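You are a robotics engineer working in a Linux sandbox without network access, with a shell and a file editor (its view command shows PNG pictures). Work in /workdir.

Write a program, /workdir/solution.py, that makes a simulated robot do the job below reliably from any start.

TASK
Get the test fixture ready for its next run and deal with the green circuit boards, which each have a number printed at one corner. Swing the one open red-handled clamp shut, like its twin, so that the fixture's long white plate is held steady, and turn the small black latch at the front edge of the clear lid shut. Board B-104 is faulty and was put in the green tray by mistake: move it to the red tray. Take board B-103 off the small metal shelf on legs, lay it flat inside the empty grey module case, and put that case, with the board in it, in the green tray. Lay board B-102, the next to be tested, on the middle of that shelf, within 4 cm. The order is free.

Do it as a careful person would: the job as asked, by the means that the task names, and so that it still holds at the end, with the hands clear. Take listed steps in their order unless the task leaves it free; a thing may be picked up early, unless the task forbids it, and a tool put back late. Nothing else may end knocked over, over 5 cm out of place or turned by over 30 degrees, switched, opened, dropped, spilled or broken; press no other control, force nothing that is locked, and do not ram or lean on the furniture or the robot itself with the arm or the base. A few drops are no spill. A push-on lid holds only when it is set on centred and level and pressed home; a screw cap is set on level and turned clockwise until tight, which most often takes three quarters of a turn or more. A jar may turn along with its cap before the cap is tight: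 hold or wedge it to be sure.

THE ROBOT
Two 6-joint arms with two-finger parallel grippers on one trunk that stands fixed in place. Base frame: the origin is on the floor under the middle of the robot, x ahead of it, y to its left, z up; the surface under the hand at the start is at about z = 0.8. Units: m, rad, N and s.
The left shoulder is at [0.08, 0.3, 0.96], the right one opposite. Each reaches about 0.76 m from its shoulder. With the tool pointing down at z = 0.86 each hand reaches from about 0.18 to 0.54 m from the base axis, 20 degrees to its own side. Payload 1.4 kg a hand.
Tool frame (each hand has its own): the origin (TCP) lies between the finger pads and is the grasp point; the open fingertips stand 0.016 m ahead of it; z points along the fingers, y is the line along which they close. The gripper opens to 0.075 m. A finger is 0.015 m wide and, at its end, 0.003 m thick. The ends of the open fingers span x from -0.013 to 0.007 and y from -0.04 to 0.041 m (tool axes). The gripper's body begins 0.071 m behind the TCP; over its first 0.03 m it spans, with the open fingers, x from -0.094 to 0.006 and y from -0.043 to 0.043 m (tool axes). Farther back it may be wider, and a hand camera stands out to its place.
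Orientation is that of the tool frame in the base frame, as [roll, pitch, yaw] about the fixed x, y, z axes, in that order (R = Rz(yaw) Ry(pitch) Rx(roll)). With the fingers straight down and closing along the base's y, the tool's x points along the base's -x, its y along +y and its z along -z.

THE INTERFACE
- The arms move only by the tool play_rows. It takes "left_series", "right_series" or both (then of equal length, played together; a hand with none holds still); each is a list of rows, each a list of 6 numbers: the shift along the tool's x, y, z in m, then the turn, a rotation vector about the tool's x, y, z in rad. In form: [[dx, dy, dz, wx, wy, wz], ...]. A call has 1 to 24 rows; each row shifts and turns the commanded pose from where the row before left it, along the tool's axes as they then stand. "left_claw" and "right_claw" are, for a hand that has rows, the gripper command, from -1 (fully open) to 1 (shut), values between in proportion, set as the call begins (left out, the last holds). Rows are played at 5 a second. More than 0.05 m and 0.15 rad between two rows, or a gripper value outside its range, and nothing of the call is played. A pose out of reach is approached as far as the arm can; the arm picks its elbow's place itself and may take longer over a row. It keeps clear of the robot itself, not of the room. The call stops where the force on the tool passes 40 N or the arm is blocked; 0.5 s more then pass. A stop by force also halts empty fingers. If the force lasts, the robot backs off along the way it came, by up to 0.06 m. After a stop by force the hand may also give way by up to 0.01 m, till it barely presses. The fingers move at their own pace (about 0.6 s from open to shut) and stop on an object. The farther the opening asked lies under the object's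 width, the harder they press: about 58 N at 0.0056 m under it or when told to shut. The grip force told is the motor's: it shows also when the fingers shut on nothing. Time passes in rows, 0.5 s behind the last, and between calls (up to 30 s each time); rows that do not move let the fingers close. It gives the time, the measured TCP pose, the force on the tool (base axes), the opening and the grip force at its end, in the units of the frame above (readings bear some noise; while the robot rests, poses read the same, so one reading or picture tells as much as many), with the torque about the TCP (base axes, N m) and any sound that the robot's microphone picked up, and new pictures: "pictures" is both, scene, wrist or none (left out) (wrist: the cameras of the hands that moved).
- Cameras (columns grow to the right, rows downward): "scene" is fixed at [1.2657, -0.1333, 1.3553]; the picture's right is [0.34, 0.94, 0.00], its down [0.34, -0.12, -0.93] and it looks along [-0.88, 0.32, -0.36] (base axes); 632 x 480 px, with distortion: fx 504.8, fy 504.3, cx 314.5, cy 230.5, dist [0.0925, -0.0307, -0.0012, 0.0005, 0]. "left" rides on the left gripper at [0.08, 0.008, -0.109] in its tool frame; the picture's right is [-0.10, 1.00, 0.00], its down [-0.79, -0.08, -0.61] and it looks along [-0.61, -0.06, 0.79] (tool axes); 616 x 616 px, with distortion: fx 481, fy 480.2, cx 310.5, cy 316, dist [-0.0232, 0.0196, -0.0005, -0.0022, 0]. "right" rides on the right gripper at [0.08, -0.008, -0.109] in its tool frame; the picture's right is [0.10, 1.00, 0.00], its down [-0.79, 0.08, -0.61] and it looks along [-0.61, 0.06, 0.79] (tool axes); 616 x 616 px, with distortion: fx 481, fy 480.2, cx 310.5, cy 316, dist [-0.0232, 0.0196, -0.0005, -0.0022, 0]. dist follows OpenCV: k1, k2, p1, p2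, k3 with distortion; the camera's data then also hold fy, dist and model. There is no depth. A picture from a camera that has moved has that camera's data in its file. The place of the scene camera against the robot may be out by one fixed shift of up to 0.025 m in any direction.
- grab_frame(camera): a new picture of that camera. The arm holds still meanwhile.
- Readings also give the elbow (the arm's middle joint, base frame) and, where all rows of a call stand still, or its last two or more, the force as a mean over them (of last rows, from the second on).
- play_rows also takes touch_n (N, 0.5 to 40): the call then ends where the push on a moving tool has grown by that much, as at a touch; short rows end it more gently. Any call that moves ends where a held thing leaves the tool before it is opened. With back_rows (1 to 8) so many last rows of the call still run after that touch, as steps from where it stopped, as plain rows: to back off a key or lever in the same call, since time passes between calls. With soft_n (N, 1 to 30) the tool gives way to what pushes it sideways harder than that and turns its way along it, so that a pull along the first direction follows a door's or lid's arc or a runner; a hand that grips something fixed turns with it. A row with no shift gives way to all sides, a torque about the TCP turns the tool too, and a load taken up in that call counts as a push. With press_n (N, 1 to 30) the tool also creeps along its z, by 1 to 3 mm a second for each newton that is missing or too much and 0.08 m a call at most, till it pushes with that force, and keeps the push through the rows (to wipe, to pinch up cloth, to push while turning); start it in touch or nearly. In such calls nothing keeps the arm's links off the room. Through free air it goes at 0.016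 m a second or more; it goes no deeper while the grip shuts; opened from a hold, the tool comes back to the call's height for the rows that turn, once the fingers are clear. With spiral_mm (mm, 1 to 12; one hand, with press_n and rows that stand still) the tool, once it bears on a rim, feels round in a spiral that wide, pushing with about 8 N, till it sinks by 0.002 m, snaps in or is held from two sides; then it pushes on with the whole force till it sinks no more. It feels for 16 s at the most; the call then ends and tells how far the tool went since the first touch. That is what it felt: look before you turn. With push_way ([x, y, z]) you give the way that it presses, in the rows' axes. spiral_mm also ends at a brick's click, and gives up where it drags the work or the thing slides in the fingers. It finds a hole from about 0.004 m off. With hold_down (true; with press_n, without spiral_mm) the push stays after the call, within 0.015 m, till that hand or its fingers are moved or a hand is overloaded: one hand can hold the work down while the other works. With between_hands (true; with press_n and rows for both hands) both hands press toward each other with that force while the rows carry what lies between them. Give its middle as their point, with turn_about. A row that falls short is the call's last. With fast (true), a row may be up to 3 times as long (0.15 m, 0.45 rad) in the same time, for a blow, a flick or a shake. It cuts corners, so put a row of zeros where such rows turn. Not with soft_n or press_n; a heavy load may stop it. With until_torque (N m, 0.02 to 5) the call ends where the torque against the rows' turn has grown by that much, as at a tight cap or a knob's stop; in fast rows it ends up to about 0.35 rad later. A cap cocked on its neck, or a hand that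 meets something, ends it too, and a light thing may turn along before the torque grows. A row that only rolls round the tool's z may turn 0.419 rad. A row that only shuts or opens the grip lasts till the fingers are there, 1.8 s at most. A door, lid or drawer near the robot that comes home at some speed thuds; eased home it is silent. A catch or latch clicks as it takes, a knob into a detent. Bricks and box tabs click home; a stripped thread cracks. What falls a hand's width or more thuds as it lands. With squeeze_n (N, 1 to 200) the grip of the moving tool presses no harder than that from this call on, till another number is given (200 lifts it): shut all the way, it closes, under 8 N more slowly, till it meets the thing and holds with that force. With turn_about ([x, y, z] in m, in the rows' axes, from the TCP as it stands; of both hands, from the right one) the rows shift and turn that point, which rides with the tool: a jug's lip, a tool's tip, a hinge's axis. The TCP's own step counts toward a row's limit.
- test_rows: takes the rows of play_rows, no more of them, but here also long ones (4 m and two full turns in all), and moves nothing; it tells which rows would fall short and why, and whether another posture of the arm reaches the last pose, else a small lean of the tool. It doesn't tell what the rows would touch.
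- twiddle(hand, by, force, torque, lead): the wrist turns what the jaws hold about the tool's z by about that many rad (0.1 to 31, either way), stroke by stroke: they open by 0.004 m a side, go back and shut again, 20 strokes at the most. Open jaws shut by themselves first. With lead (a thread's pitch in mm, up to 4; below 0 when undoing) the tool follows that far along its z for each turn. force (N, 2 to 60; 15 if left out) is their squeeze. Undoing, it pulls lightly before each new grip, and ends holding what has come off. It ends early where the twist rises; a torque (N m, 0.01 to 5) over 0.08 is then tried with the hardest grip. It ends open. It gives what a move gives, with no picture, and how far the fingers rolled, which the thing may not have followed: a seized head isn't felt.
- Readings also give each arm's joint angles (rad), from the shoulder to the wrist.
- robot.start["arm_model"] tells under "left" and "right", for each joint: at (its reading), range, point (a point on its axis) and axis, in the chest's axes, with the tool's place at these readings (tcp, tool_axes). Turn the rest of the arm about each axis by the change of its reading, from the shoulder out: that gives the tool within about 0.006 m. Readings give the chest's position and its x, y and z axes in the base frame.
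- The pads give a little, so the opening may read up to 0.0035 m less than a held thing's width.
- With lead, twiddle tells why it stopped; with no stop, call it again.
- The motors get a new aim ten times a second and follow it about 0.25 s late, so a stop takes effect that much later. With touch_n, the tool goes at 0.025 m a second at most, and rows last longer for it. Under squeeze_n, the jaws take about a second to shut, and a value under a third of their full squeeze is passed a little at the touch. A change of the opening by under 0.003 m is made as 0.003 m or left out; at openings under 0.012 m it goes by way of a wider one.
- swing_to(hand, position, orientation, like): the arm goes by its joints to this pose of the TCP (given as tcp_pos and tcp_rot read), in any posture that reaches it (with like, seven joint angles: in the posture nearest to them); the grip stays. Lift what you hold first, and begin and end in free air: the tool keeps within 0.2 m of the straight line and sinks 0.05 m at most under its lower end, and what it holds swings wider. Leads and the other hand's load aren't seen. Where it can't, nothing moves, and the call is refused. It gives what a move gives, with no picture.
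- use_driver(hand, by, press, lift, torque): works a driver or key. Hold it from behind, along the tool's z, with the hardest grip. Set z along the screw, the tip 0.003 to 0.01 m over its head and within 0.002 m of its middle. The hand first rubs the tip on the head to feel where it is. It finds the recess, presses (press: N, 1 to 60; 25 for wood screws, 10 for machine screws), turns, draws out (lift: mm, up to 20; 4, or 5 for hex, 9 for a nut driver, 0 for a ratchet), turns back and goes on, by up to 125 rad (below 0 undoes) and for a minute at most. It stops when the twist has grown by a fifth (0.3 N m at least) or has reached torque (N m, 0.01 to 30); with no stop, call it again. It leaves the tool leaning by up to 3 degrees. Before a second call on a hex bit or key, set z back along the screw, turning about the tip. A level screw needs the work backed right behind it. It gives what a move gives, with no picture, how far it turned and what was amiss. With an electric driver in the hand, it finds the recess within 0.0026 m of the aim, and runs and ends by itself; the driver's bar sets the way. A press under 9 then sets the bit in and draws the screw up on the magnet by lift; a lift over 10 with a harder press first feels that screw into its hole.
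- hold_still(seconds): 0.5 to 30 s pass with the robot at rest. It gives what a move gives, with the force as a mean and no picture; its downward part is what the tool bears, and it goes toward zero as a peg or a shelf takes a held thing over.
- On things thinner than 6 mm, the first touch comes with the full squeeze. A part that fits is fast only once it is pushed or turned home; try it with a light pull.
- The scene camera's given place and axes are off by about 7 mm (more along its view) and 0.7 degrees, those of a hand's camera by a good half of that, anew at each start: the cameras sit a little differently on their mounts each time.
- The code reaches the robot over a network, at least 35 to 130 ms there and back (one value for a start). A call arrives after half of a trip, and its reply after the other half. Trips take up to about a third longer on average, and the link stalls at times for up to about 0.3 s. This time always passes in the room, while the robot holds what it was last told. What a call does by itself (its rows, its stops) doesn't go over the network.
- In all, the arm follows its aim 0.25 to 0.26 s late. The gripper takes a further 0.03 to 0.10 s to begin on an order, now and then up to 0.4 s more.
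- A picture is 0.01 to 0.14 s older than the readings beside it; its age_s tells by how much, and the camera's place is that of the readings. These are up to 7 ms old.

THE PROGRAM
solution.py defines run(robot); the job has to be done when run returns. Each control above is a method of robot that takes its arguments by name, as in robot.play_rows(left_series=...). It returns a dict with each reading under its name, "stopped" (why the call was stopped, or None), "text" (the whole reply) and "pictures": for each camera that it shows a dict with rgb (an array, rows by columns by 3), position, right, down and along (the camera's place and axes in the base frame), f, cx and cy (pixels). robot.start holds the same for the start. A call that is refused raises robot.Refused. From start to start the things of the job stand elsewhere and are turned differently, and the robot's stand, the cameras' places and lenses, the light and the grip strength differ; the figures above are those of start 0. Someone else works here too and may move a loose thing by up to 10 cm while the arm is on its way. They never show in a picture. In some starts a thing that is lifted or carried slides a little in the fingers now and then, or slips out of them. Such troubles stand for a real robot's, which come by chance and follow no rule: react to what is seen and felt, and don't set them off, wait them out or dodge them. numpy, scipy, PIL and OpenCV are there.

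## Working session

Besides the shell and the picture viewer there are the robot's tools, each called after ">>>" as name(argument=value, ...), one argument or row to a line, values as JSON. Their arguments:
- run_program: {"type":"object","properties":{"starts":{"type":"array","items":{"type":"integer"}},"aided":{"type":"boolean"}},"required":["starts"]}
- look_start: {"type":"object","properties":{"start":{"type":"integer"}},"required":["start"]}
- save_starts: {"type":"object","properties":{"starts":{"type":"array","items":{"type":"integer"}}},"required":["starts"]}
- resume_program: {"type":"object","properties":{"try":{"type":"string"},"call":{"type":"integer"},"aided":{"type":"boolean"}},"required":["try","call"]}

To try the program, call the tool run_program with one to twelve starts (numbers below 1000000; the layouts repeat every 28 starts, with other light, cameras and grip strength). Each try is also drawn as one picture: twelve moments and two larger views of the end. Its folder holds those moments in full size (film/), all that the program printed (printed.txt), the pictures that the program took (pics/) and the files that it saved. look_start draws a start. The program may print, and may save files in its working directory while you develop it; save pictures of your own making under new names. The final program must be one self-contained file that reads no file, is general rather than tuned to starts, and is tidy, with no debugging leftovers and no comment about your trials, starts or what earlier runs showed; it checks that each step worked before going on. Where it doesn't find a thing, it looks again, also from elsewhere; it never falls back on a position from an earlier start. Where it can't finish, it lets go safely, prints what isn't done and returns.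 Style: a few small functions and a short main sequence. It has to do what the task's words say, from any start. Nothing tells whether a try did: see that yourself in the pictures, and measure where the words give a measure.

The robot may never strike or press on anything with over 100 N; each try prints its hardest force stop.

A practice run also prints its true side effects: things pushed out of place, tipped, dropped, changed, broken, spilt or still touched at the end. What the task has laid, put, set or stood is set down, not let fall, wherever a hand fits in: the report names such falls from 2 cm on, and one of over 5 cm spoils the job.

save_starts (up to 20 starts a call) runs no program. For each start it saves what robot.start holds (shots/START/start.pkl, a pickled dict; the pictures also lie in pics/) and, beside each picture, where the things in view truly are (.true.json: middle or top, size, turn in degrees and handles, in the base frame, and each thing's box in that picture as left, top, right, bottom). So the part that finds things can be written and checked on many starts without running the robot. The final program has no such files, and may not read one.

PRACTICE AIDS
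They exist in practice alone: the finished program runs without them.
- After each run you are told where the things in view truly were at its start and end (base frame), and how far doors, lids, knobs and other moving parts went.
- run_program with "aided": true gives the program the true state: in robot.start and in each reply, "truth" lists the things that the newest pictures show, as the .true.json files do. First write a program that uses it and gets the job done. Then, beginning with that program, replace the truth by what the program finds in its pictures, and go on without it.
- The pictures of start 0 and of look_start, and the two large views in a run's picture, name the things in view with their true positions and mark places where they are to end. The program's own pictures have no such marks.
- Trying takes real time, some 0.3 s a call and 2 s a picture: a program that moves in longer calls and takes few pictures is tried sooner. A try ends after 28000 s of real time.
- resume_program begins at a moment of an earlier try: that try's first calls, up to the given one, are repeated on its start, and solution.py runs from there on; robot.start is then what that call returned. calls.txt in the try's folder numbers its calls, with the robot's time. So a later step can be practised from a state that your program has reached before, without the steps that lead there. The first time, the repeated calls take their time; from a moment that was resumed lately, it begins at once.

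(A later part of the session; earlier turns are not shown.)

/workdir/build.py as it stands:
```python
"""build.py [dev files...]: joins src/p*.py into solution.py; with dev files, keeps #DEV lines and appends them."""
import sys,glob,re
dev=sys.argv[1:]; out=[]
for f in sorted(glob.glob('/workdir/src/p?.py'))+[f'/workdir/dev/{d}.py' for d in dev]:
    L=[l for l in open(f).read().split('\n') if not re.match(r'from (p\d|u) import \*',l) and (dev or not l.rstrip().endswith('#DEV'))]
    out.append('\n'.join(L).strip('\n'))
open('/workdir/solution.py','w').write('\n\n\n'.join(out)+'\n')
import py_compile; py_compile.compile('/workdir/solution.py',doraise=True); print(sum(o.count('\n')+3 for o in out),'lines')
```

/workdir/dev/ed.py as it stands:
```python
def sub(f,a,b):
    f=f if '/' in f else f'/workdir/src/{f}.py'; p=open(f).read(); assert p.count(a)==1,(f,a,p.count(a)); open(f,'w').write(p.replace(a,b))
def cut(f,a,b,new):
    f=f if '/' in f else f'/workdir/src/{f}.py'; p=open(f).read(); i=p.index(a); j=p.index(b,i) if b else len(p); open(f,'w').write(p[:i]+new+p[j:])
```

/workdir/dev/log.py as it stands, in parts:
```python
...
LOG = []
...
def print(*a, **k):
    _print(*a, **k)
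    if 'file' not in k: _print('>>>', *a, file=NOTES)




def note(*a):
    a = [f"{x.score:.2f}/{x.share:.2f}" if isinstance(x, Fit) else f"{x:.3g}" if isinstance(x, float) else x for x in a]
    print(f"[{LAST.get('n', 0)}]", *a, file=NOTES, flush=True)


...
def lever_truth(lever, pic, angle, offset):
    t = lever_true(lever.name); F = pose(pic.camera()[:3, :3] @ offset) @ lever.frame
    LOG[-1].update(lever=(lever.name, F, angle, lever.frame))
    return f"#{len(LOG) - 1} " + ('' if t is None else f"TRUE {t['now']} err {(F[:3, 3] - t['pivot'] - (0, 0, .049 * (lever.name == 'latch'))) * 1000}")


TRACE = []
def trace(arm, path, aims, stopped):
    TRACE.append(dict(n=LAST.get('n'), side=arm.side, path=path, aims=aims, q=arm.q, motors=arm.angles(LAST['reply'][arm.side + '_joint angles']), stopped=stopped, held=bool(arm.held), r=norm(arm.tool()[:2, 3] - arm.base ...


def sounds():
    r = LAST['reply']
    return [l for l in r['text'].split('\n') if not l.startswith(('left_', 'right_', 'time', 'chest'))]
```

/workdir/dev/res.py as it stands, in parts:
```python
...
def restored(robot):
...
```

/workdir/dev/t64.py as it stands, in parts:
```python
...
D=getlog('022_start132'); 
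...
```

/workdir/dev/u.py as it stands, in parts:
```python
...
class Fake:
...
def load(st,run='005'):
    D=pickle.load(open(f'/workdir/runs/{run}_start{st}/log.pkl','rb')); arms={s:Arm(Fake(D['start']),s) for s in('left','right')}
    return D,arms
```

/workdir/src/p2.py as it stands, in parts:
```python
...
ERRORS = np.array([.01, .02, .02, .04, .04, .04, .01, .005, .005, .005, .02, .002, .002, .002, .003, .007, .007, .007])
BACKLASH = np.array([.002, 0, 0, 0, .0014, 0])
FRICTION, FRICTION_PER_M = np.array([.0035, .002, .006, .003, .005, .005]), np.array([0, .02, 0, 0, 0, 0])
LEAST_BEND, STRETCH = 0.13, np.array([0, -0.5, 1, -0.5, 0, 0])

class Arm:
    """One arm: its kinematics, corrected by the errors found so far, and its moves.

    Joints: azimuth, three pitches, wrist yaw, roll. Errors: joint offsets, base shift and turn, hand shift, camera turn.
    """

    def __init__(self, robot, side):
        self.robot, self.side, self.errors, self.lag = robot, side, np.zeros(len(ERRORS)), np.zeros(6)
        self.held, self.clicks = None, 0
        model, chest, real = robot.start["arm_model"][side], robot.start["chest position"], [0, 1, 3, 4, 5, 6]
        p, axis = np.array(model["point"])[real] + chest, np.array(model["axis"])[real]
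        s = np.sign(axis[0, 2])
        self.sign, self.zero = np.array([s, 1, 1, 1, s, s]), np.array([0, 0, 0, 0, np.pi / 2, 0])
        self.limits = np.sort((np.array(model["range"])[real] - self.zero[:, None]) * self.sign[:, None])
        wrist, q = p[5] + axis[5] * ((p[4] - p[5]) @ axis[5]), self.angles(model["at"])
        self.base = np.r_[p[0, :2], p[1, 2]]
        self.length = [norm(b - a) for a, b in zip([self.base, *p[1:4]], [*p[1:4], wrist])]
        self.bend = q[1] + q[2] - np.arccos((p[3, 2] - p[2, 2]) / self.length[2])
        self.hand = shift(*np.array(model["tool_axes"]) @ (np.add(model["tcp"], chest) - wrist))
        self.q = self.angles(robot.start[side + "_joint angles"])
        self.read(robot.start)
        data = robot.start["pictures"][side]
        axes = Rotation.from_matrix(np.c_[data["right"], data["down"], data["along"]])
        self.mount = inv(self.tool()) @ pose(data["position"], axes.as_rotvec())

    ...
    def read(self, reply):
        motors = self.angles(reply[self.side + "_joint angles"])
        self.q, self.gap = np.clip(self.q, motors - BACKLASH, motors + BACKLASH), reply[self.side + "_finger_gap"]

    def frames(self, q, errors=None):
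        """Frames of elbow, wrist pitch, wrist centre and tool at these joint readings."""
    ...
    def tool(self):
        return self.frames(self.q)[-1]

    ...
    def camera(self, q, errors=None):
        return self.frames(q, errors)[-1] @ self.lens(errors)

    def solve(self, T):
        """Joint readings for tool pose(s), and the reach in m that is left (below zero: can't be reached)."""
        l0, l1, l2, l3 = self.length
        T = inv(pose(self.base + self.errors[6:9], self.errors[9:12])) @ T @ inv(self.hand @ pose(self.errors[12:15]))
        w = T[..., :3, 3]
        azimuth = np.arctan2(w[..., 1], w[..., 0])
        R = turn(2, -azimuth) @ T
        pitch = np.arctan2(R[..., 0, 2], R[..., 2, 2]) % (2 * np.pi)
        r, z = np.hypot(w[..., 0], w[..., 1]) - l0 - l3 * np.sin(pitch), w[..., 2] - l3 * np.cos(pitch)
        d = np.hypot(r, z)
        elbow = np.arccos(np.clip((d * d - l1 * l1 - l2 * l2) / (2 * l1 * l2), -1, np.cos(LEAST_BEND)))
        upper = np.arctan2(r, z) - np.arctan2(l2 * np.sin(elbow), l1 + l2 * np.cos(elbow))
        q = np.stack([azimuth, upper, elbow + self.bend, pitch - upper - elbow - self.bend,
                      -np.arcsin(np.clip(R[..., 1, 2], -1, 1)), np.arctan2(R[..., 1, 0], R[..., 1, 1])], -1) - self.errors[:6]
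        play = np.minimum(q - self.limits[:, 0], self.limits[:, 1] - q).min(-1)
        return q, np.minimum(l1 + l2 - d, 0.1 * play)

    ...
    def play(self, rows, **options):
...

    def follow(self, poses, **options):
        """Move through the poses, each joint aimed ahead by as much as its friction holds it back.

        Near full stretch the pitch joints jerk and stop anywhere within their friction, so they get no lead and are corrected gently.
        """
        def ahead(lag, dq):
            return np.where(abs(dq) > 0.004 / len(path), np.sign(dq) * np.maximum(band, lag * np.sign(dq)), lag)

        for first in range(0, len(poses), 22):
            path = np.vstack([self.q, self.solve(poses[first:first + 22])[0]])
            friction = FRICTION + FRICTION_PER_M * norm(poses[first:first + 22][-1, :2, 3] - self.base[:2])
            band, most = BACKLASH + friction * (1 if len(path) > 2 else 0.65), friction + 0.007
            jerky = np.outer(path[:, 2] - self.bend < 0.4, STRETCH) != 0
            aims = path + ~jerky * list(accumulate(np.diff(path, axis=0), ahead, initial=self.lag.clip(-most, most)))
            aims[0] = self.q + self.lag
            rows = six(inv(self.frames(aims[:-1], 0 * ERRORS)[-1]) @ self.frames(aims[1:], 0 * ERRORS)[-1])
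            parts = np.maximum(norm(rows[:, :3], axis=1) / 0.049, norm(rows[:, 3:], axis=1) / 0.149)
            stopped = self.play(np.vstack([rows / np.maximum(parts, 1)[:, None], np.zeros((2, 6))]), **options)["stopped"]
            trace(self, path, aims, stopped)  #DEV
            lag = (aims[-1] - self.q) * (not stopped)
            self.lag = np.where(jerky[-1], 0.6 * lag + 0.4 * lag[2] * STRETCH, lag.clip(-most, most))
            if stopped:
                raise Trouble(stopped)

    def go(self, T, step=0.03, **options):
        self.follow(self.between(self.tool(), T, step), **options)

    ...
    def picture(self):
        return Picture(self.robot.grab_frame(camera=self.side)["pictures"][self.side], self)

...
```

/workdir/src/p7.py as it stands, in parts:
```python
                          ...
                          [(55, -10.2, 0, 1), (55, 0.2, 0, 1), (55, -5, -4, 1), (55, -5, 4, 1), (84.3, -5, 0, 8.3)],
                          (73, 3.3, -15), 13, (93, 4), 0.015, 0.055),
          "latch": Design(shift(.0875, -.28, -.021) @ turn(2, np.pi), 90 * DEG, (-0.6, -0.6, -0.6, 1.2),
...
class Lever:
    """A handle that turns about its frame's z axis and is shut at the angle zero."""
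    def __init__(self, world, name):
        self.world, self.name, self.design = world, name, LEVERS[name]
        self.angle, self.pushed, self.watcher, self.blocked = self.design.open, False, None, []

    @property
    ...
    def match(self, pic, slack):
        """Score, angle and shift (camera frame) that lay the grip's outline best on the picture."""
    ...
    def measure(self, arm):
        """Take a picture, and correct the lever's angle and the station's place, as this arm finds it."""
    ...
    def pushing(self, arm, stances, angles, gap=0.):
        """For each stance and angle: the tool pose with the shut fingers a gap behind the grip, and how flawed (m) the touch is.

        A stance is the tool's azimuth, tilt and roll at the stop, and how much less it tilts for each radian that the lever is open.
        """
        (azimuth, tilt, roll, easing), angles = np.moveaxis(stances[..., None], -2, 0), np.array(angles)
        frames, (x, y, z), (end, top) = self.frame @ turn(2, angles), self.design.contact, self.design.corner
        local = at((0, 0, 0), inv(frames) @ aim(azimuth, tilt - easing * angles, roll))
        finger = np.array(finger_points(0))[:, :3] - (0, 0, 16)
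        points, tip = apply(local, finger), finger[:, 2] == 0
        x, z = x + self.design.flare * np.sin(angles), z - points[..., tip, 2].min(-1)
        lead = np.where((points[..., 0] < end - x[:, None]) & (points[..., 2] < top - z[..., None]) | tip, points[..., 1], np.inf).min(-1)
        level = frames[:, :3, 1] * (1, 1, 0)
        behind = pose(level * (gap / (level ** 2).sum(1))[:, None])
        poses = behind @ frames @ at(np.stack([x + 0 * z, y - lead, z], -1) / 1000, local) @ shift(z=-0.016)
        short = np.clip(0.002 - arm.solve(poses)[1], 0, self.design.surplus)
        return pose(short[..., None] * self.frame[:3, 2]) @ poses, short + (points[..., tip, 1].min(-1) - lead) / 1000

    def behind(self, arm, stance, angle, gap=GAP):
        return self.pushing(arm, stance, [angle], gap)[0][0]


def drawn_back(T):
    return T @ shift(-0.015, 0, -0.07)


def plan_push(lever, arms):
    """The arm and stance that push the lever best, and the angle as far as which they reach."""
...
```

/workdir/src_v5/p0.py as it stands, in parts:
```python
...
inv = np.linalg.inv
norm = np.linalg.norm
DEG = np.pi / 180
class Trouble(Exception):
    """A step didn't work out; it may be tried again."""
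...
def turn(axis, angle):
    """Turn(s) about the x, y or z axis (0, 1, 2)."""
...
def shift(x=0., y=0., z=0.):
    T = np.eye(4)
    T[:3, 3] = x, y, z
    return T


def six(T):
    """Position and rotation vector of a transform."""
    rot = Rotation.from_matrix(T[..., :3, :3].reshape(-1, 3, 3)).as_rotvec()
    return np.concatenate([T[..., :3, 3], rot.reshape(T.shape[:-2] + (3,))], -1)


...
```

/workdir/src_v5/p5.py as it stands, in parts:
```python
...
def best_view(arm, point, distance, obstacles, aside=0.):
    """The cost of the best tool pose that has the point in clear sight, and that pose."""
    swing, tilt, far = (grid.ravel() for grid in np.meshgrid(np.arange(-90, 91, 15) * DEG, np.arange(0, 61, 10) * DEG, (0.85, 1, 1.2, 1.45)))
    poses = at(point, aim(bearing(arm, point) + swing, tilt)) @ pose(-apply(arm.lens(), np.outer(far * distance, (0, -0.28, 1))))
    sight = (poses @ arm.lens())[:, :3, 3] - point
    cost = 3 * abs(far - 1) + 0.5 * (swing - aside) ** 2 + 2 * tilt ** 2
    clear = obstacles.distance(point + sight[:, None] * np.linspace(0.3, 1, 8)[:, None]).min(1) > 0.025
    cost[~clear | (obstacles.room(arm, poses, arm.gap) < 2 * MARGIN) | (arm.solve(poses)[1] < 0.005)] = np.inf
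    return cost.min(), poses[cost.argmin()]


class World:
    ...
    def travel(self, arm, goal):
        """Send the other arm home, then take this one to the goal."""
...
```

```bash
cd /workdir && cat > dev/t71.py <<'E'
from show import *
from p7 import *
import os
np.set_printoptions(precision=1,suppress=True,linewidth=200)
for f in sorted(glob.glob('/workdir/runs/02[0-6]*/log.pkl')+glob.glob('/workdir/runs/01[5-9]*/log.pkl')):
    run=f.split('/')[-2]
    try: D=pickle.load(open(f,'rb'))
    except Exception as e: continue
    out=[]
    for i,l in enumerate(D['log']):
        if 'lever' not in l or l['lever'][0]!='clamp' or len(l['lever'])<4: continue
        tr=l['truth']; tr=tr['things'] if isinstance(tr,dict) else tr
        t=next((t for t in tr or [] if t['name']=='console-side clamp lever'),None)
        if t is None: continue
        a=Arm(Fake(D['start']),l['side']); a.errors,a.mount,a.q=l['errors'],l['mount'],l['q']
        err=l['lever'][1][:3,3]-t['pivot']
        def dist(q,e,off=0):
            p=a.frames(q,e)[1][:3,3]-off-a.base; return np.hypot(np.hypot(*p[:2])-a.length[0],p[2])*1000
        out.append(f"{l['side'][0]} th{a.q[2]-a.bend:.2f} d{dist(a.q,0*ERRORS)-dist(a.q,a.errors,err):.0f} m{dist(a.q,0*ERRORS)-dist(a.q,a.errors):.0f}+{(l['lever'][1][0,3]-l['lever'][3][0,3])*1000:.0f}")
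        piv=t['pivot']
    if out: print(run,np.array(piv[:2])*1000,' | '.join(out[:3]))
E
./py dev/t71.py; cat dev/t64.py
```

```text
015_start0 [780. 346.] l th0.52 d9 m5+0 | l th1.05 d7 m7+-3 | l th1.16 d4 m7+-7
015_start17 [780. 146.] l th0.31 d-9 m3+-3 | l th1.19 d-9 m3+2 | l th1.13 d-9 m3+-0
015_start8 [830. 196.] l th0.35 d7 m-3+10 | l th1.07 d-13 m-3+-9 | l th1.10 d-18 m-3+-7
017_start28 [780. 346.] l th0.71 d7 m6+-2 | l th1.10 d6 m7+-1 | l th1.18 d4 m7+-5
017_start36 [830. 196.] l th0.46 d-13 m-4+-0 | l th1.16 d-16 m-5+-2 | l th1.12 d-20 m-5+-5
017_start38 [830. 196.] l th0.50 d-5 m-0+-5 | l th1.08 d-4 m-1+2 | l th1.07 d-7 m-1+-4
017_start41 [780.  46.] l th0.78 d-9 m-6+-2 | l th1.39 d-10 m-5+2 | l th1.25 d-16 m-5+-4
017_start45 [780. 146.] l th0.36 d-9 m3+-5 | l th1.40 d-11 m4+-0 | l th1.36 d-15 m4+-5
017_start53 [780. 146.] l th0.72 d-4 m-0+-5 | l th1.36 d-1 m-2+3 | l th1.29 d-6 m-1+-5
018_start53 [780. 146.] l th0.70 d-0 m-2+-3 | l th1.36 d1 m-1+0 | l th1.30 d-5 m-1+-5
018_start61 [780. 246.] l th0.56 d-10 m2+-2 | l th1.38 d-11 m4+-1 | l th1.38 d-15 m4+-7
018_start70 [780. 246.] l th0.50 d-11 m-6+-2 | l th1.38 d-14 m-7+-0 | l th1.41 d-17 m-6+-4
018_start74 [830. 196.] l th0.43 d-11 m-0+-5 | l th1.07 d-14 m-2+0 | l th1.12 d-18 m-2+-4
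018_start75 [830. 196.] l th0.41 d-10 m-1+0 | l th1.11 d-10 m-1+3 | l th1.07 d-12 m-0+-4
018_start82 [830. 196.] l th0.33 d-10 m-11+-2 | l th1.08 d-19 m-12+-3 | l th1.14 d-20 m-12+-3
021_start118 [780. 246.] l th0.36 d-1 m-2+-2 | l th1.31 d-0 m-1+-0 | l th1.32 d-4 m-1+-5
021_start121 [780. 296.] l th0.77 d-1 m-1+-5 | l th1.18 d-2 m0+-1 | l th1.24 d-4 m-0+-4
021_start127 [780. 346.] l th0.65 d6 m1+0 | l th1.11 d6 m0+1 | l th1.17 d3 m1+-6
021_start128 [780. 346.] l th0.46 d-7 m-3+0 | l th1.02 d-9 m-3+-2 | l th1.15 d-12 m-3+-5
021_start132 [780.  46.] l th0.75 d-25 m0+3 | l th1.22 d-6 m0+6 | l th0.53 d-11 m0+3
021_start133 [780. 346.] l th0.73 d-2 m-3+0 | l th1.15 d-1 m-3+1 | l th1.22 d-3 m-3+-5
022_start115 [780. -54.] l th0.55 d-13 m0+-7 | l th1.19 d-15 m-1+-0 | l th1.07 d-21 m-1+-5
022_start132 [780.  46.] l th0.34 d17 m12+-1 | l th1.16 d20 m13+-1 | l th1.12 d19 m12+0
022_start134 [780. 346.] l th0.41 d-10 m-2+-2 | l th1.04 d-13 m-0+-2 | l th1.16 d-16 m-0+-5
022_start135 [780.  46.] l th0.48 d5 m3+-2 | l th1.26 d5 m4+-1 | l th1.14 d0 m4+-4
022_start136 [780. 146.] l th0.53 d-15 m-7+-3 | l th1.37 d-18 m-8+1 | l th1.42 d-23 m-8+-6
022_start139 [780. 346.] l th0.38 d-6 m7+0 | l th1.02 d-7 m7+-3 | l th1.15 d-14 m7+-8
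024_start132 [780.  46.] l th0.91 d24 m13+4 | l th0.78 d25 m14+5 | l th0.77 d26 m14+5
025_start132 [780.  46.] l th0.30 d20 m1+-0 | l th1.16 d20 m-1+-1 | l th1.11 d20 m-1+-0
026_start140 [780. 346.] l th0.69 d8 m5+-2 | l th1.14 d7 m6+0 | l th1.25 d5 m7+-5
026_start143 [780. -54.] l th0.65 d-13 m-0+-5 | l th1.18 d-11 m-3+4 | l th1.07 d-22 m-2+-6
026_start148 [830. 196.] l th0.32 d-9 m-4+2 | l th1.18 d-13 m-5+-1 | l th1.13 d-16 m-5+-5
026_start163 [780.  46.] l th0.58 d2 m1+-2 | l th1.17 d8 m3+4 | l th1.16 d7 m2+1
from show import *
import p7,time
from p7 import *
np.set_printoptions(precision=1,suppress=True,linewidth=200)
D=getlog('022_start132'); 
p7.note=lambda *a: a[2]<22 and print('   ',a[1],round(a[2],2),*a[3:])
arms=[Arm(Fake(D['start']),s) for s in('left','right')]
class W(World):
    def __init__(s,arms,things): s.arms,s.things,s.drift=arms,things,np.zeros(3)
for dx,dy in((0,0),(0,-.1),(.05,-.15),(0,-.2),(0,-.3),(0,-.4)):
  for ex in (0,.02):
    w=W(arms,{'shelf':Thing(SHELF,shift(.59+dx+ex,.215+dy,.961))})
    for name in sys.argv[1:]:
        t=time.time(); print(dx,dy,ex,name,end='')
        try: print('     end',plan_push(Lever(w,name),arms)[2]/DEG,round(time.time()-t,1))
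        except Trouble as e: print(e)
```

```bash
cd /workdir && ./py dev/t64.py clamp 2>&1 | cut -c1-170; cat dev/ed.py; grep -n "reach\|solve" src/p[3-6].py | cut -c1-170
```

```text
0 0 0 clamp    left 2.96 [   0.   78. -105.    0.] [27.7 26.4 24.7 24.4] [10.9 23.8 13.6] [6.4 4.2 2.3 2.3]
     end 0.0 2.1
0 0 0.02 clamp    left 3.48 [   0.   78. -105.    0.] [12.2 20.5 24.6 24.4] [10.9 23.8 13.7] [6.4 4.2 2.2 2.2]
     end 0.0 1.5
0 -0.1 0 clamp    left 2.45 [-24.   78.   90.    5.7] [26.4 31.6 37.6 38. ] [22.3 32.4  9.2] [5.  4.  1.7 1.7]
     end 0.0 2.0
0 -0.1 0.02 clamp    left 2.89 [   6.   78. -105.    0.] [24.8 23.5 21.8 21.5] [11.2 25.2 15.3] [6.1 3.8 1.7 1.7]
     end 0.0 1.6
0.05 -0.15 0 clamp    left 7.0 [  12.   78. -105.    0.] [7.8 6.4 2.  2. ] [10.9 23.4 13. ] [6.5 4.3 2.5 3.3]
     end 0.0 1.0
0.05 -0.15 0.02 clamp    left 16.58 [-6.  90.  45.   5.7] [ 1.1  1.2 -0.4 -1.4] [ 8.6 33.2 10. ] [27.  22.3 20.7 20.7]
     end 0.0 0.7
0 -0.2 0 clamp    left 2.05 [ -6.   84.  -60.   11.5] [14.9 21.4 29.  28.3] [18.6 31.6 13.5] [4.7 1.8 0.  0. ]
     end 0.0 2.0
0 -0.2 0.02 clamp    left 2.93 [  12.   78. -105.    0.] [22.  20.6 18.9 18.7] [11.5 26.8 16.9] [5.9 3.5 1.3 1.3]
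     end 0.0 1.6
0 -0.3 0 clamp    left 2.71 [-18.   84.   90.   11.5] [29.8 27.7 22.4 20.2] [14.7 20.3 10.1] [4.2 2.5 0.  0. ]
     end 0.0 1.6
0 -0.3 0.02 clamp    left 5.92 [  18.    84.  -105.    11.5] [17.3 12.   3.   1.9] [18.3 29.4  5.2] [9.1 3.4 0.9 2.4]
     end 0.0 1.1
0 -0.4 0 clamp    left 9.96 [-12.   84.  105.   11.5] [ 9.4  1.9  0.6 -1.8] [ 7.  22.1 20. ] [ 2.8  2.8 14.1 15.1]
     end 0.0 1.4
0 -0.4 0.02 clamp     end 34.800000000000004 0.8
def sub(f,a,b):
    f=f if '/' in f else f'/workdir/src/{f}.py'; p=open(f).read(); assert p.count(a)==1,(f,a,p.count(a)); open(f,'w').write(p.replace(a,b))
def cut(f,a,b,new):
    f=f if '/' in f else f'/workdir/src/{f}.py'; p=open(f).read(); i=p.index(a); j=p.index(b,i) if b else len(p); open(f,'w').write(p[:i]+new+p[j:])
src/p3.py:39:        step = -np.linalg.solve(H, g)
src/p4.py:55:        """How far the arm and its load stay from everything at each tool pose, if all but the fingers sag; -1 out of reach."""
src/p4.py:56:        q, reach = arm.solve(poses)
src/p4.py:57:        room, reached = np.full(reach.shape, -1.), reach > -0.003
src/p4.py:58:        if reached.any():
src/p4.py:59:            centres, radii = arm_spheres(arm, q[reached], gap)
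src/p4.py:60:            room[reached] = (self.distance(centres - np.outer(radii > 0, (0, 0, sag))) - radii - 0.6 * sag * (radii > 0)).min(-1)
src/p4.py:62:                room[reached] = np.minimum(room[reached], self.distance(apply(poses[reached] @ load.pose, load.shape.ends[:, 0])).min(-1))
src/p4.py:90:    features = np.c_[nodes[:, :3, 3], 0.05 * arm.solve(nodes)[0]]
src/p5.py:24:    cost[~clear | (obstacles.room(arm, poses, arm.gap) < 2 * MARGIN) | (arm.solve(poses)[1] < 0.005)] = np.inf
src/p6.py:14:    Leaning far gives reach, but then the camera sees the load edge-on and can't tell its pose.
src/p6.py:41:    reach = np.minimum(arm.solve(poses)[1], arm.solve(hover(poses))[1]) + slack
src/p6.py:42:    cost, fine = np.full(reach.shape, np.inf), reach > 0.003
src/p6.py:45:    cost[fine] = np.where(room > 0.004, 0.02 / reach[fine] + 0.01 / np.clip(room, 0.004, 0.03), np.inf)
src/p6.py:135:        raise Trouble("the goal is out of reach with this grip")
src/p6.py:136:    return (cost + 0.1 * norm(arm.solve(poses)[0] - arm.q, axis=1)).argmin()
src/p6.py:147:    poses = poses[(world.obstacles(arm).room(arm, poses, arm.gap, arm.held) > MARGIN) & (arm.solve(poses)[1] > 0.003)]
```

```bash
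cd /workdir && cp -r src src_v6 && PYTHONPATH=dev python3 - <<'E'
from ed import *
sub('p2','LEAST_BEND, STRETCH = 0.13, np.array([0, -0.5, 1, -0.5, 0, 0])','LEAST_BEND, STRETCH = 0.22, np.array([0, -0.5, 1, -0.5, 0, 0])')
sub('p2','self.held, self.clicks = None, 0','self.held, self.clicks, self.straight = None, 0, False')
sub('p2','''    Joints: azimuth, three pitches, wrist yaw, roll. Errors: joint offsets, base shift and turn, hand shift, camera turn.
''','''    Joints: azimuth, three pitches, wrist yaw, roll. Errors: joint offsets, base shift and turn, hand shift, camera turn.
    While a nearly straight elbow moves, the hand strays from its readings; so it is kept a little bent, or else quite straight.
''')
sub('p2','-1, np.cos(LEAST_BEND)))','-1, 1 if self.straight else np.cos(LEAST_BEND)))')
cut('p2','    def follow(self','    def go(self','''    def paced(self, poses):
        """The joint readings along the poses, with more rows the straighter the elbow is."""
        q = np.vstack([self.q, self.solve(poses)[0]])
        rows = 1 + (0 if self.straight else 6) * abs(np.diff(1 / np.maximum(q[:, 2] - self.bend, LEAST_BEND)))
        return np.concatenate([np.linspace(a, b, int(n) + 1)[1:] for a, b, n in zip(q, q[1:], rows)])

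    def follow(self, poses, **options):
        """Move through the poses, each joint aimed ahead by as much as its friction holds it back."""
        def ahead(lag, dq):
            return np.where(abs(dq) > 0.004 / len(path), np.sign(dq) * np.maximum(band, lag * np.sign(dq)), lag)

        joints, friction = self.paced(poses), FRICTION + FRICTION_PER_M * norm(poses[-1, :2, 3] - self.base[:2])
        for part in np.array_split(joints, (len(joints) + 21) // 22):
            path = np.vstack([self.q, part])
            band, most = BACKLASH + friction * (1 if len(part) > 1 else 0.65), friction + 0.007
            aims = path + list(accumulate(np.diff(path, axis=0), ahead, initial=self.lag.clip(-most, most)))
            aims[0] = self.q + self.lag
            rows = six(inv(self.frames(aims[:-1], 0 * ERRORS)[-1]) @ self.frames(aims[1:], 0 * ERRORS)[-1])
            rows[0, 2] += 0.006 * self.straight
            parts = np.maximum(norm(rows[:, :3], axis=1) / 0.049, norm(rows[:, 3:], axis=1) / 0.149)
            reply = self.play(np.vstack([rows / np.maximum(parts, 1)[:, None], np.zeros((2, 6))]), **options)
            trace(self, path, aims, reply["stopped"])  #DEV
            self.lag = (aims[-1] - self.q).clip(-most, most) * ("commanded pose is now" not in reply["text"])
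            if reply["stopped"]:
                raise Trouble(reply["stopped"])

''')
sub('p5','''    cost = 3 * abs(far - 1) + 0.5 * (swing - aside) ** 2 + 2 * tilt ** 2
''','''    reach = arm.solve(poses)[1]
    cost = 3 * abs(far - 1) + 0.5 * (swing - aside) ** 2 + 2 * tilt ** 2 + 0.005 / reach.clip(0.005)
''')
sub('p5','(arm.solve(poses)[1] < 0.005)] = np.inf','(reach < 0.005)] = np.inf')
E
cat > dev/res2.py <<'E'
def run(robot):
    global RUN
    world, l, spy = restored(robot); arm = world.busy[0]
    D = pickle.load(open('/workdir/runs/027_start132/log.pkl', 'rb')); l = D['log'][6]; arm.errors, arm.mount = l['errors'], l['mount']
    lever = Lever(world, 'clamp'); lever.angle, lever.pushed = 14 * DEG, True
    world.drift = (l['lever'][1] - lever.frame)[:3, 3]
    def tell(tag):
        with np.printoptions(precision=3): note(tag, 'th', arm.q[2] - arm.bend, 'tool', arm.tool()[:3, 3] * 1000, [t for t in sounds() if t.strip() and not t.startswith(('left j', 'stops'))])
    def see(tag):
        pic = arm.picture(); score, angle, offset = lever.match(pic, 0.02)
        note(tag, score, angle / DEG, pic.camera()[:3, :3] @ offset * 1000, lever_truth(lever, pic, angle, offset))
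    try:
        lever.measure(arm)
        stance = plan_push(lever, [arm])[1]
        T = lever.behind(arm, stance, lever.angle, 0.03)
        q = arm.solve(T)[0]; S = arm.frames(q - STRETCH * (q[2] - arm.bend))[-1]; note('S', S[:3, 3] * 1000, T[:3, 3] * 1000)
        world.travel(arm, drawn_back(T)); lever.measure(arm)
        arm.go(shift(z=0.06) @ drawn_back(S)); tell('raised'); see('raised')
        arm.straight = True
        arm.go(shift(z=0.06) @ S); tell('stretched'); see('stretched')
        for _ in range(3): arm.play(np.zeros((3, 6))); tell('wait'); see('wait')
        for _ in range(3): arm.go(S, 0.006); tell('down'); note((arm.tool() - S)[:3, 3] * 1000); see('down')
        for k in range(1, 4): arm.go(shift(y=-0.004 * k) @ S, 0.006); tell('side'); note((arm.tool() - shift(y=-0.004 * k) @ S)[:3, 3] * 1000)
        see('side')
        arm.go(shift(z=0.06) @ S); tell('up')
        arm.go(shift(z=0.06) @ drawn_back(S)); tell('back'); arm.straight = False
        for _ in range(3): see('back'); arm.play(np.zeros((3, 6))); tell('wait')
    finally: pickle.dump(dict(log=LOG, trace=TRACE, start=D['start']), open('log.pkl', 'wb'))
E
python3 build.py log res res2
```

```text
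1483 lines
```

>>> resume_program(
  try="027_start132",
  call=194,
  aided=true,
)

```text
start 132: the program ran to its end; ended at 387 s after 32 calls; force stops 0; side effects: none; picture: runs/031_start132/film.png
truly, at the start (base frame, m): console-side clamp lever middle [0.78, 0.091, 0.932], turned to 58.0 degrees (shut 0.0, open 58.0); lid latch middle [0.677, -0.366, 0.936], turned to 90.0 degrees (shut 0.0, open 90.0); circuit board middle [0.4, -0.33, 0.813], turned 90.0 degrees; circuit board middle [0.566, -0.064, 0.97], turned 128.0 degrees; grey module case middle [0.425, -0.153, 0.807], turned -62.0 degrees; green tray top [0.4, -0.33, 0.803], turned 90.0 degrees; circuit board middle [0.277, -0.139, 0.809], turned -101.0 degrees; pick-off shelf top [0.59, -0.074, 0.961], turned 90.0 degrees; pass tray middle [0.4, -0.33, 0.811], turned 90.0 degrees; emergency stop button middle [0.51, 0.335, 0.886], slid to 0.0 (shut 0.0, open 0.008); flash button middle [0.502, 0.248, 0.835], slid to -0.0 (shut 0.0, open 0.004); programming plug middle [0.5, 0.195, 0.847], turned 90.0 degrees; reset button middle [0.505, 0.425, 0.867], slid to -0.0 (shut 0.0, open 0.004); start button middle [0.505, 0.465, 0.867], slid to -0.0 (shut 0.0, open 0.004); reject tray middle [0.34, 0.106, 0.811], turned -112.0 degrees; module cover middle [0.32, 0.5, 0.818], turned 90.0 degrees
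truly, at the end (base frame, m): console-side clamp lever middle [0.78, 0.057, 0.954], turned to 14.8 degrees (shut 0.0, open 58.0); lid latch middle [0.677, -0.366, 0.936], turned to 90.0 degrees (shut 0.0, open 90.0); circuit board middle [0.335, 0.111, 0.813], turned 157.0 degrees; circuit board middle [0.396, -0.332, 0.815], turned 0.0 degrees; grey module case middle [0.403, -0.331, 0.811], turned -90.0 degrees; green tray top [0.4, -0.33, 0.803], turned 90.0 degrees; circuit board middle [0.277, -0.139, 0.809], turned -101.0 degrees; pick-off shelf top [0.59, -0.074, 0.961], turned 90.0 degrees; console-side clamp arm middle [0.78, 0.023, 0.921], turned to 10.9 degrees (shut 0.0, open 90.0); programming lead middle [0.622, 0.123, 0.813]; module cover middle [0.57, 0.085, 0.818], turned 93.0 degrees; electronics module middle [0.562, 0.085, 0.81], turned 93.0 degrees; pass tray middle [0.4, -0.33, 0.811], turned 90.0 degrees; programming plug middle [0.5, 0.195, 0.847], turned 90.0 degrees; flash button middle [0.502, 0.248, 0.835], slid to -0.0 (shut 0.0, open 0.004); emergency stop button middle [0.51, 0.335, 0.886], slid to 0.0 (shut 0.0, open 0.008)
truly, parts that move: console-side clamp lever turns from 0 (shut) to 58 (open) degrees: 58 at the start, 14.8 to 58 on the way, 14.8 at the end; lid latch turns from 0 (shut) to 90 (open) degrees: 90 at the start, 90 to 90 on the way, 90 at the end; emergency stop button slides from 0 (shut) to 8 (open) mm: 0 at the start, 0 to 0 on the way, 0 at the end; flash button slides from 0 (shut) to 4 (open) mm: -0 at the start, -0 to -0 on the way, -0 at the end; reset button slides from 0 (shut) to 4 (open) mm: -0 at the start, -0 to -0 on the way, -0 at the end; start button slides from 0 (shut) to 4 (open) mm: -0 at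 the start, -0 to -0 on the way, -0 at the end; console-side clamp arm turns from 0 (shut) to 90 (open) degrees: 88 at the start, 10.9 to 88 on the way, 10.9 at the end; air regulator knob turns from 0 (shut) to 270 (open) degrees: 225 at the start, 225 to 225 on the way, 225 at the end
```

```bash
cd /workdir && cut -c1-330 runs/031_start132/notes.txt | sed 's/  */ /g'
```

```text
[2] lever clamp 0.653 14 [ 3.2 1.8 -0.4] #0 TRUE 14.8 err [28.9 -1. -6.9]
[2] push option left 7 [-12. 96. 60. 5.7] [6.8 2.6 1.9 1.7] [25.6 24.6 17.4] [1.3 1.2 3.9 6.2]
[2] S [818.6 109.6 960.7] [806.5 112.4 963.2]
[4] lever clamp 0.584 12 [-0.3 1. -0.8] #1 TRUE 14.8 err [28.7 -0. -7.7]
[5] raised th 1.03 tool [ 753.341 136.651 1019.975] []
[6] raised 0.591 8 [-0.3 5.2 0.3] #2 TRUE 14.8 err [28.4 5.2 -7.4]
[7] stretched th 0.0638 tool [ 815.544 109.76 1000.639] ['left hand out of reach, approached as far as the arm can: row 3 (row 3: the arm is stretched; short by 0.006 m and 0.0 rad)']
[8] stretched 0.131 38 [-28.1 5.2 -10.2] #3 TRUE 14.8 err [ 0.5 5.2 -17.9]
[9] STOPPED time: 360.4
left_tcp_pos: [0.8143, 0.1114, 0.9911]
left_tcp_rot: [1.567, 0.555, 1.044]
left_wrist_force: [0.7, 0.1, 1.5]
left_mean force: [3.78, -0.51, -3.36]
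left_ft_torque: [-0.02, 0.06, -0.02]
left_finger_gap: 0.0
left_gripper_force: 45.6
left_joint angles: [0.229, 1.452, 0.0, 0.269, -0.152, 1.274, -1.016]
left_elbow: [0.3349, 0.236, 0.9909]
right_tcp_pos: [0.2182, -0.4183, 1.0282]
right_tcp_ro
[9] wait th 0.0288 tool [ 815.389 109.805 1012.918] ['stopped in row 3 (left hand): the arm was blocked; the commanded pose is now the measured one']
[10] wait 0.0638 58 [-1.3 7.6 -3.2] #4 TRUE 14.8 err [ 27.3 7.6 -10.9]
[11] wait th 0.0428 tool [ 815.604 109.752 1008.219] []
[12] wait 0.548 4 [18. -2. 2.4] #5 TRUE 14.8 err [46.6 -2. -5.3]
[13] wait th 0.0438 tool [ 815.624 109.747 1007.722] []
[14] wait 0.549 4 [18. -2. 2.4] #6 TRUE 14.8 err [46.6 -2. -5.3]
[15] down th 0.0598 tool [ 815.509 109.772 1005.597] ['left hand out of reach, approached as far as the arm can: row 1 (row 1: the arm is stretched; short by 0.012 m and 0.017 rad)']
[15] [-3.1 0.1 44.9]
[16] down 0.34 -4 [ 20.8 -16. 18.8] #7 TRUE 14.8 err [ 49.5 -16. 11.1]
[17] down th 0.0458 tool [815.802 109.698 997.506] ['left hand out of reach, approached as far as the arm can: row 1 (row 1: the arm is stretched; short by 0.014 m and 0.017 rad)']
[17] [-2.8 0.1 36.8]
[18] down 0.571 2 [ 2.6 -5.1 13.1] #8 TRUE 14.8 err [31.3 -5.1 5.4]
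[19] down th 0.0248 tool [ 814.836 109.896 1021.856] ['left hand out of reach, approached as far as the arm can: row 1 (row 1: the arm is stretched; short by 0.01 m and 0.017 rad)']
[19] [-3.8 0.3 61.2]
[20] down 0.257 -2 [ -6.5 -13.9 24. ] #9 TRUE 14.8 err [ 22.2 -13.9 16.3]
[21] side th 0.0248 tool [ 813.542 110.25 1035.345] ['left hand out of reach, approached as far as the arm can: row 1 (row 1: the arm is stretched; short by 0.017 m and 0.017 rad)']
[21] [-5.1 4.6 74.7]
[22] side th 0.0308 tool [ 814.656 109.178 1015.087] ['left hand out of reach, approached as far as the arm can: row 1 (row 1: the arm is stretched; short by 0.016 m and 0.017 rad)']
[22] [-3.9 7.5 54.4]
[23] side th 0.0268 tool [ 814.554 109.203 1017.072] ['left hand out of reach, approached as far as the arm can: row 1 (row 1: the arm is stretched; short by 0.008 m and 0.0 rad)']
[23] [-4. 11.6 56.4]
[24] side 0.551 6 [-22.1 -9.2 0.4] #10 TRUE 14.8 err [ 6.6 -9.2 -7.3]
[25] up th 0.0178 tool [ 814.296 109.266 1021.537] ['left hand out of reach, approached as far as the arm can: row 1 (row 1: the arm is stretched; short by 0.005 m and 0.017 rad)']
[26] back th 0.978 tool [ 757.938 131.439 1030.599] []
[27] back 0.538 10 [ -4.9 1.9 -16.6] #11 TRUE 14.8 err [ 23.8 1.9 -24.3]
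[28] wait th 0.987 tool [ 757.208 131.593 1026.248] []
[29] back 0.561 10 [0.6 0.8 1.4] #12 TRUE 14.8 err [29.3 0.8 -6.3]
[30] wait th 0.989 tool [ 756.974 131.644 1025.979] []
[31] back 0.568 8 [-1. 5.2 1.5] #13 TRUE 14.8 err [27.7 5.2 -6.2]
[32] wait th 0.989 tool [ 757.309 133.038 1025.977] []
```

```bash
cd /workdir && PYTHONPATH=dev python3 - <<'E'
from ed import *
sub('p2','rows[0, 2] += 0.006 * self.straight','rows[0, 2] += 0.003 * (self.straight and not self.lag.any())')
sub('p2','''* ("commanded pose is now" not in reply["text"])''','''* (not reply["stopped"] and "out of reach" not in reply["text"])''')
sub('/workdir/dev/res2.py','''arm.go(shift(z=0.06) @ S); tell('stretched'); see('stretched')
        for _ in range(3): arm.play(np.zeros((3, 6))); tell('wait'); see('wait')''','''arm.play([(0, 0, 0.045, 0, 0, 0)] * 2); arm.lag = 0 * arm.lag; tell('stretched'); see('stretched')
        with suppress(Trouble): arm.go(shift(z=0.06) @ S, 0.003)
        tell('again')
        for _ in range(2): arm.read(arm.play(np.zeros((8, 6)))); tell('wait'); see('wait')''')
E
python3 build.py log res res2
```

```text
1485 lines
```

>>> resume_program(
  try="027_start132",
  call=194,
  aided=true,
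)

```text
start 132: the program crashed; ended at 380 s after 20 calls; force stops 0; side effects: none; picture: runs/032_start132/film.png
truly, at the start (base frame, m): console-side clamp lever middle [0.78, 0.091, 0.932], turned to 58.0 degrees (shut 0.0, open 58.0); lid latch middle [0.677, -0.366, 0.936], turned to 90.0 degrees (shut 0.0, open 90.0); circuit board middle [0.4, -0.33, 0.813], turned 90.0 degrees; circuit board middle [0.566, -0.064, 0.97], turned 128.0 degrees; grey module case middle [0.425, -0.153, 0.807], turned -62.0 degrees; green tray top [0.4, -0.33, 0.803], turned 90.0 degrees; circuit board middle [0.277, -0.139, 0.809], turned -101.0 degrees; pick-off shelf top [0.59, -0.074, 0.961], turned 90.0 degrees; pass tray middle [0.4, -0.33, 0.811], turned 90.0 degrees; emergency stop button middle [0.51, 0.335, 0.886], slid to 0.0 (shut 0.0, open 0.008); flash button middle [0.502, 0.248, 0.835], slid to -0.0 (shut 0.0, open 0.004); programming plug middle [0.5, 0.195, 0.847], turned 90.0 degrees; reset button middle [0.505, 0.425, 0.867], slid to -0.0 (shut 0.0, open 0.004); start button middle [0.505, 0.465, 0.867], slid to -0.0 (shut 0.0, open 0.004); reject tray middle [0.34, 0.106, 0.811], turned -112.0 degrees; module cover middle [0.32, 0.5, 0.818], turned 90.0 degrees
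truly, at the end (base frame, m): console-side clamp lever middle [0.78, 0.057, 0.954], turned to 14.8 degrees (shut 0.0, open 58.0); lid latch middle [0.677, -0.366, 0.936], turned to 90.0 degrees (shut 0.0, open 90.0); circuit board middle [0.335, 0.111, 0.813], turned 157.0 degrees; circuit board middle [0.396, -0.332, 0.815], turned 0.0 degrees; grey module case middle [0.403, -0.331, 0.811], turned -90.0 degrees; green tray top [0.4, -0.33, 0.803], turned 90.0 degrees; circuit board middle [0.277, -0.139, 0.809], turned -101.0 degrees; pick-off shelf top [0.59, -0.074, 0.961], turned 90.0 degrees; console-side clamp arm middle [0.78, 0.023, 0.921], turned to 10.9 degrees (shut 0.0, open 90.0); programming lead middle [0.622, 0.123, 0.813]; pass tray middle [0.4, -0.33, 0.811], turned 90.0 degrees; module cover middle [0.57, 0.085, 0.818], turned 93.0 degrees; electronics module middle [0.562, 0.085, 0.81], turned 93.0 degrees; programming plug middle [0.5, 0.195, 0.847], turned 90.0 degrees; circuit board middle [0.792, -0.223, 0.909], turned 90.0 degrees; acrylic fixture lid middle [0.801, -0.231, 0.931], turned to -0.0 degrees (shut 0.0, open 72.0)
truly, parts that move: console-side clamp lever turns from 0 (shut) to 58 (open) degrees: 58 at the start, 14.8 to 58 on the way, 14.8 at the end; lid latch turns from 0 (shut) to 90 (open) degrees: 90 at the start, 90 to 90 on the way, 90 at the end; emergency stop button slides from 0 (shut) to 8 (open) mm: 0 at the start, 0 to 0 on the way, 0 at the end; flash button slides from 0 (shut) to 4 (open) mm: -0 at the start, -0 to -0 on the way, -0 at the end; reset button slides from 0 (shut) to 4 (open) mm: -0 at the start, -0 to -0 on the way, -0 at the end; start button slides from 0 (shut) to 4 (open) mm: -0 at the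 start, -0 to -0 on the way, -0 at the end; console-side clamp arm turns from 0 (shut) to 90 (open) degrees: 10.9 at the start, 10.9 to 10.9 on the way, 10.9 at the end; air regulator knob turns from 0 (shut) to 270 (open) degrees: 225 at the start, 225 to 225 on the way, 225 at the end
Traceback (most recent call last):
  File "solution.py", line 1478, in run
    for k in range(1, 4): arm.go(shift(y=-0.004 * k) @ S, 0.006); tell('side'); note((arm.tool() - shift(y=-0.004 * k) @ S)[:3, 3] * 1000)
                          ~~~~~~^^^^^^^^^^^^^^^^^^^^^^^^^^^^^^^^
  File "solution.py", line 419, in go
    self.follow(self.between(self.tool(), T, step), **options)
    ~~~~~~~~~~~^^^^^^^^^^^^^^^^^^^^^^^^^^^^^^^^^^^^^^^^^^^^^^^
  File "solution.py", line 416, in follow
    raise Trouble(reply["stopped"])
<run_path>.Trouble: stopped in row 10 (left hand): the arm was blocked; the commanded pose is now the measured one
```

```bash
cd /workdir && grep -E "^\[" runs/032_start132/notes.txt | cut -c1-230 | sed 's/  */ /g'
```

```text
[2] lever clamp 0.652 14 [3.1 1.8 0.1] #0 TRUE 14.8 err [28.9 -1. -6.4]
[2] push option left 6.98 [-12. 96. 60. 5.7] [6.9 2.6 1.9 1.7] [25.6 24.5 17.4] [1.3 1.2 3.8 6.2]
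[2] S [818.6 109.6 961.2] [806.4 112.4 963.7]
[4] lever clamp 0.611 12 [0.5 0.3 0.3] #1 TRUE 14.8 err [29.4 -0.7 -6.1]
[5] raised th 1.03 tool [ 753.665 135.899 1018.589] []
[6] raised 0.592 10 [-1.4 4.3 -1.1] #2 TRUE 14.8 err [28. 3.5 -7.2]
[7] stretched th 0.0378 tool [ 811.03 100.097 1030.533] ['left hand out of reach, approached as far as the arm can: row 2 (row 2: the arm is stretched; short by 0.02 m and 0.0 rad)']
[8] stretched 0.0736 36 [19.4 12.3 11.8] #3 TRUE 14.8 err [48.7 11.6 5.7]
[9] STOPPED time: 359.9
[9] again th 0.0288 tool [ 810.711 100.993 1033.794] ['left hand out of reach, approached as far as the arm can: row 1 (row 1: the arm is stretched; short by 0.008 m and 0.017 rad)', 'stopped in row 2 (left hand): the arm was blo
[10] wait th 0.0358 tool [ 810.877 100.949 1030.589] []
[11] wait 0.585 4 [ 14.1 -10.4 -3.7] #4 TRUE 14.8 err [ 43.5 -11.1 -9.8]
[12] wait th 0.0498 tool [813.416 100.238 983.193] []
[13] wait 0.551 10 [21.9 -6. 2.9] #5 TRUE 14.8 err [51.2 -6.7 -3.2]
[14] down th 0.0458 tool [817.039 107.573 996.647] []
[14] [-1.5 -2. 35.4]
[15] down 0.00649 12 [-0.9 -0.3 0.2] #6 TRUE 14.8 err [28.4 -1. -5.9]
[16] down th 0.0498 tool [818.398 110.453 981.611] ['left hand out of reach, approached as far as the arm can: row 1 (row 1: the arm is stretched; short by 0.021 m and 0.017 rad)']
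[16] [-0.2 0.9 20.4]
[17] down 0.0537 58 [ 6.4 3.5 15.8] #7 TRUE 14.8 err [35.8 2.8 9.7]
[18] down th 0.0858 tool [817.057 108.959 917.6 ] []
[18] [ -1.5 -0.6 -43.6]
[19] down 0.0624 56 [20.8 9.1 0.2] #8 TRUE 14.8 err [50.1 8.4 -5.9]
[20] STOPPED time: 379.4
```

```bash
cd /workdir && cat > dev/t72.py <<'E'
from show import *
import re
np.set_printoptions(precision=2,suppress=True,linewidth=200)
for f in sorted(f for a in sys.argv[1:] for f in glob.glob(f'/workdir/runs/{a}*/log.pkl')):
    D=pickle.load(open(f,'rb'))
    for t in D.get('trace',[]):
        x=[l for l in t.get('text',[]) if l.strip() and not re.match(r'(left|right) joints allow|stops so far|truth',l) and 'click' not in l]
        if x: print(f.split('/')[-2],t['n'],len(t['path'])-1,t['path'][-1],[l[:170] for l in x])
E
./py dev/t72.py 021 022 026 | cut -c1-290 | head -40
```

```text
026_start163 63 6 [-0.05  0.33  1.86  0.77  0.   -0.08] ['stopped in row 8 (right hand): the held thing left the tool; the commanded pose is now the measured one']
```

```bash
cd /workdir && PYTHONPATH=dev python3 - <<'E'
from ed import *
sub('p2','LEAST_BEND, STRETCH = 0.22, np.array([0, -0.5, 1, -0.5, 0, 0])','LEAST_BEND = 0.24')
sub('p2','self.held, self.clicks, self.straight = None, 0, False','self.held, self.clicks = None, 0')
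sub('p2','''    While a nearly straight elbow moves, the hand strays from its readings; so it is kept a little bent, or else quite straight.
''','''    While a nearly straight elbow moves, the hand strays from its readings; so it is kept a little bent, and slowed down.
''')
sub('p2','1 if self.straight else np.cos(LEAST_BEND)','np.cos(LEAST_BEND)')
sub('p2','(0 if self.straight else 6) *','7 *')
sub('p2','''            rows[0, 2] += 0.003 * (self.straight and not self.lag.any())
''','')
cut('p2','''            trace(self, path, aims, reply["stopped"])''','    def go(self','''            stopped = reply["stopped"] or "out of reach" in reply["text"] and "the arm fell short"
            trace(self, path, aims, stopped)  #DEV
            self.lag = (aims[-1] - self.q).clip(-most, most) * (not stopped)
            if stopped:
                raise Trouble(stopped)

''')
sub('p7','(73, 3.3, -15), 13, (93, 4), 0.015, 0.055)','(73, 3.3, 0), 13, (93, 4), 0.015, 0.055)')
sub('p7','''        self.angle, self.pushed, self.watcher, self.blocked = self.design.open, False, None, []
''','''        self.angle, self.surplus, self.pushed, self.watcher, self.blocked = self.design.open, self.design.surplus, False, None, []
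''')
sub('p7','z - points[..., tip, 2].min(-1)','z - 1000 * self.surplus - points[..., tip, 2].min(-1)')
sub('p7','short = np.clip(0.002 - arm.solve(poses)[1], 0, self.design.surplus)','short = np.clip(0.003 - arm.solve(poses)[1], 0, self.surplus + 0.003 * (self.surplus > 0))')
E
sed -n '/^def push/,$p' src/p7.py | head -5; grep -n "surplus" src/p7.py
```

```text
def push(arm, lever, stance, end):
    """Lead the shut fingers along the lever's arc and, at its stop, lean on it; counts a click as two signs that it is home, a firm stop as one."""
    clicks, lean, way = arm.clicks, 0, -lever.frame[:3, 1]
    for T in lever.pushing(arm, stance, np.linspace(lever.angle, end, 2 + int((lever.angle - end) / 0.15)))[0]:
        arm.go(T, 0.006)
3:Design = namedtuple("Design", "frame open key spheres contact flare corner surplus lean")
27:        self.angle, self.surplus, self.pushed, self.watcher, self.blocked = self.design.open, self.design.surplus, False, None, []
70:        x, z = x + self.design.flare * np.sin(angles), z - 1000 * self.surplus - points[..., tip, 2].min(-1)
75:        short = np.clip(0.003 - arm.solve(poses)[1], 0, self.surplus + 0.003 * (self.surplus > 0))
92:        poses, flaw = lever.pushing(arm, stances, np.r_[angles[0], angles, 0], np.r_[GAP, 0 * angles, -lever.design.surplus / 2])
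```

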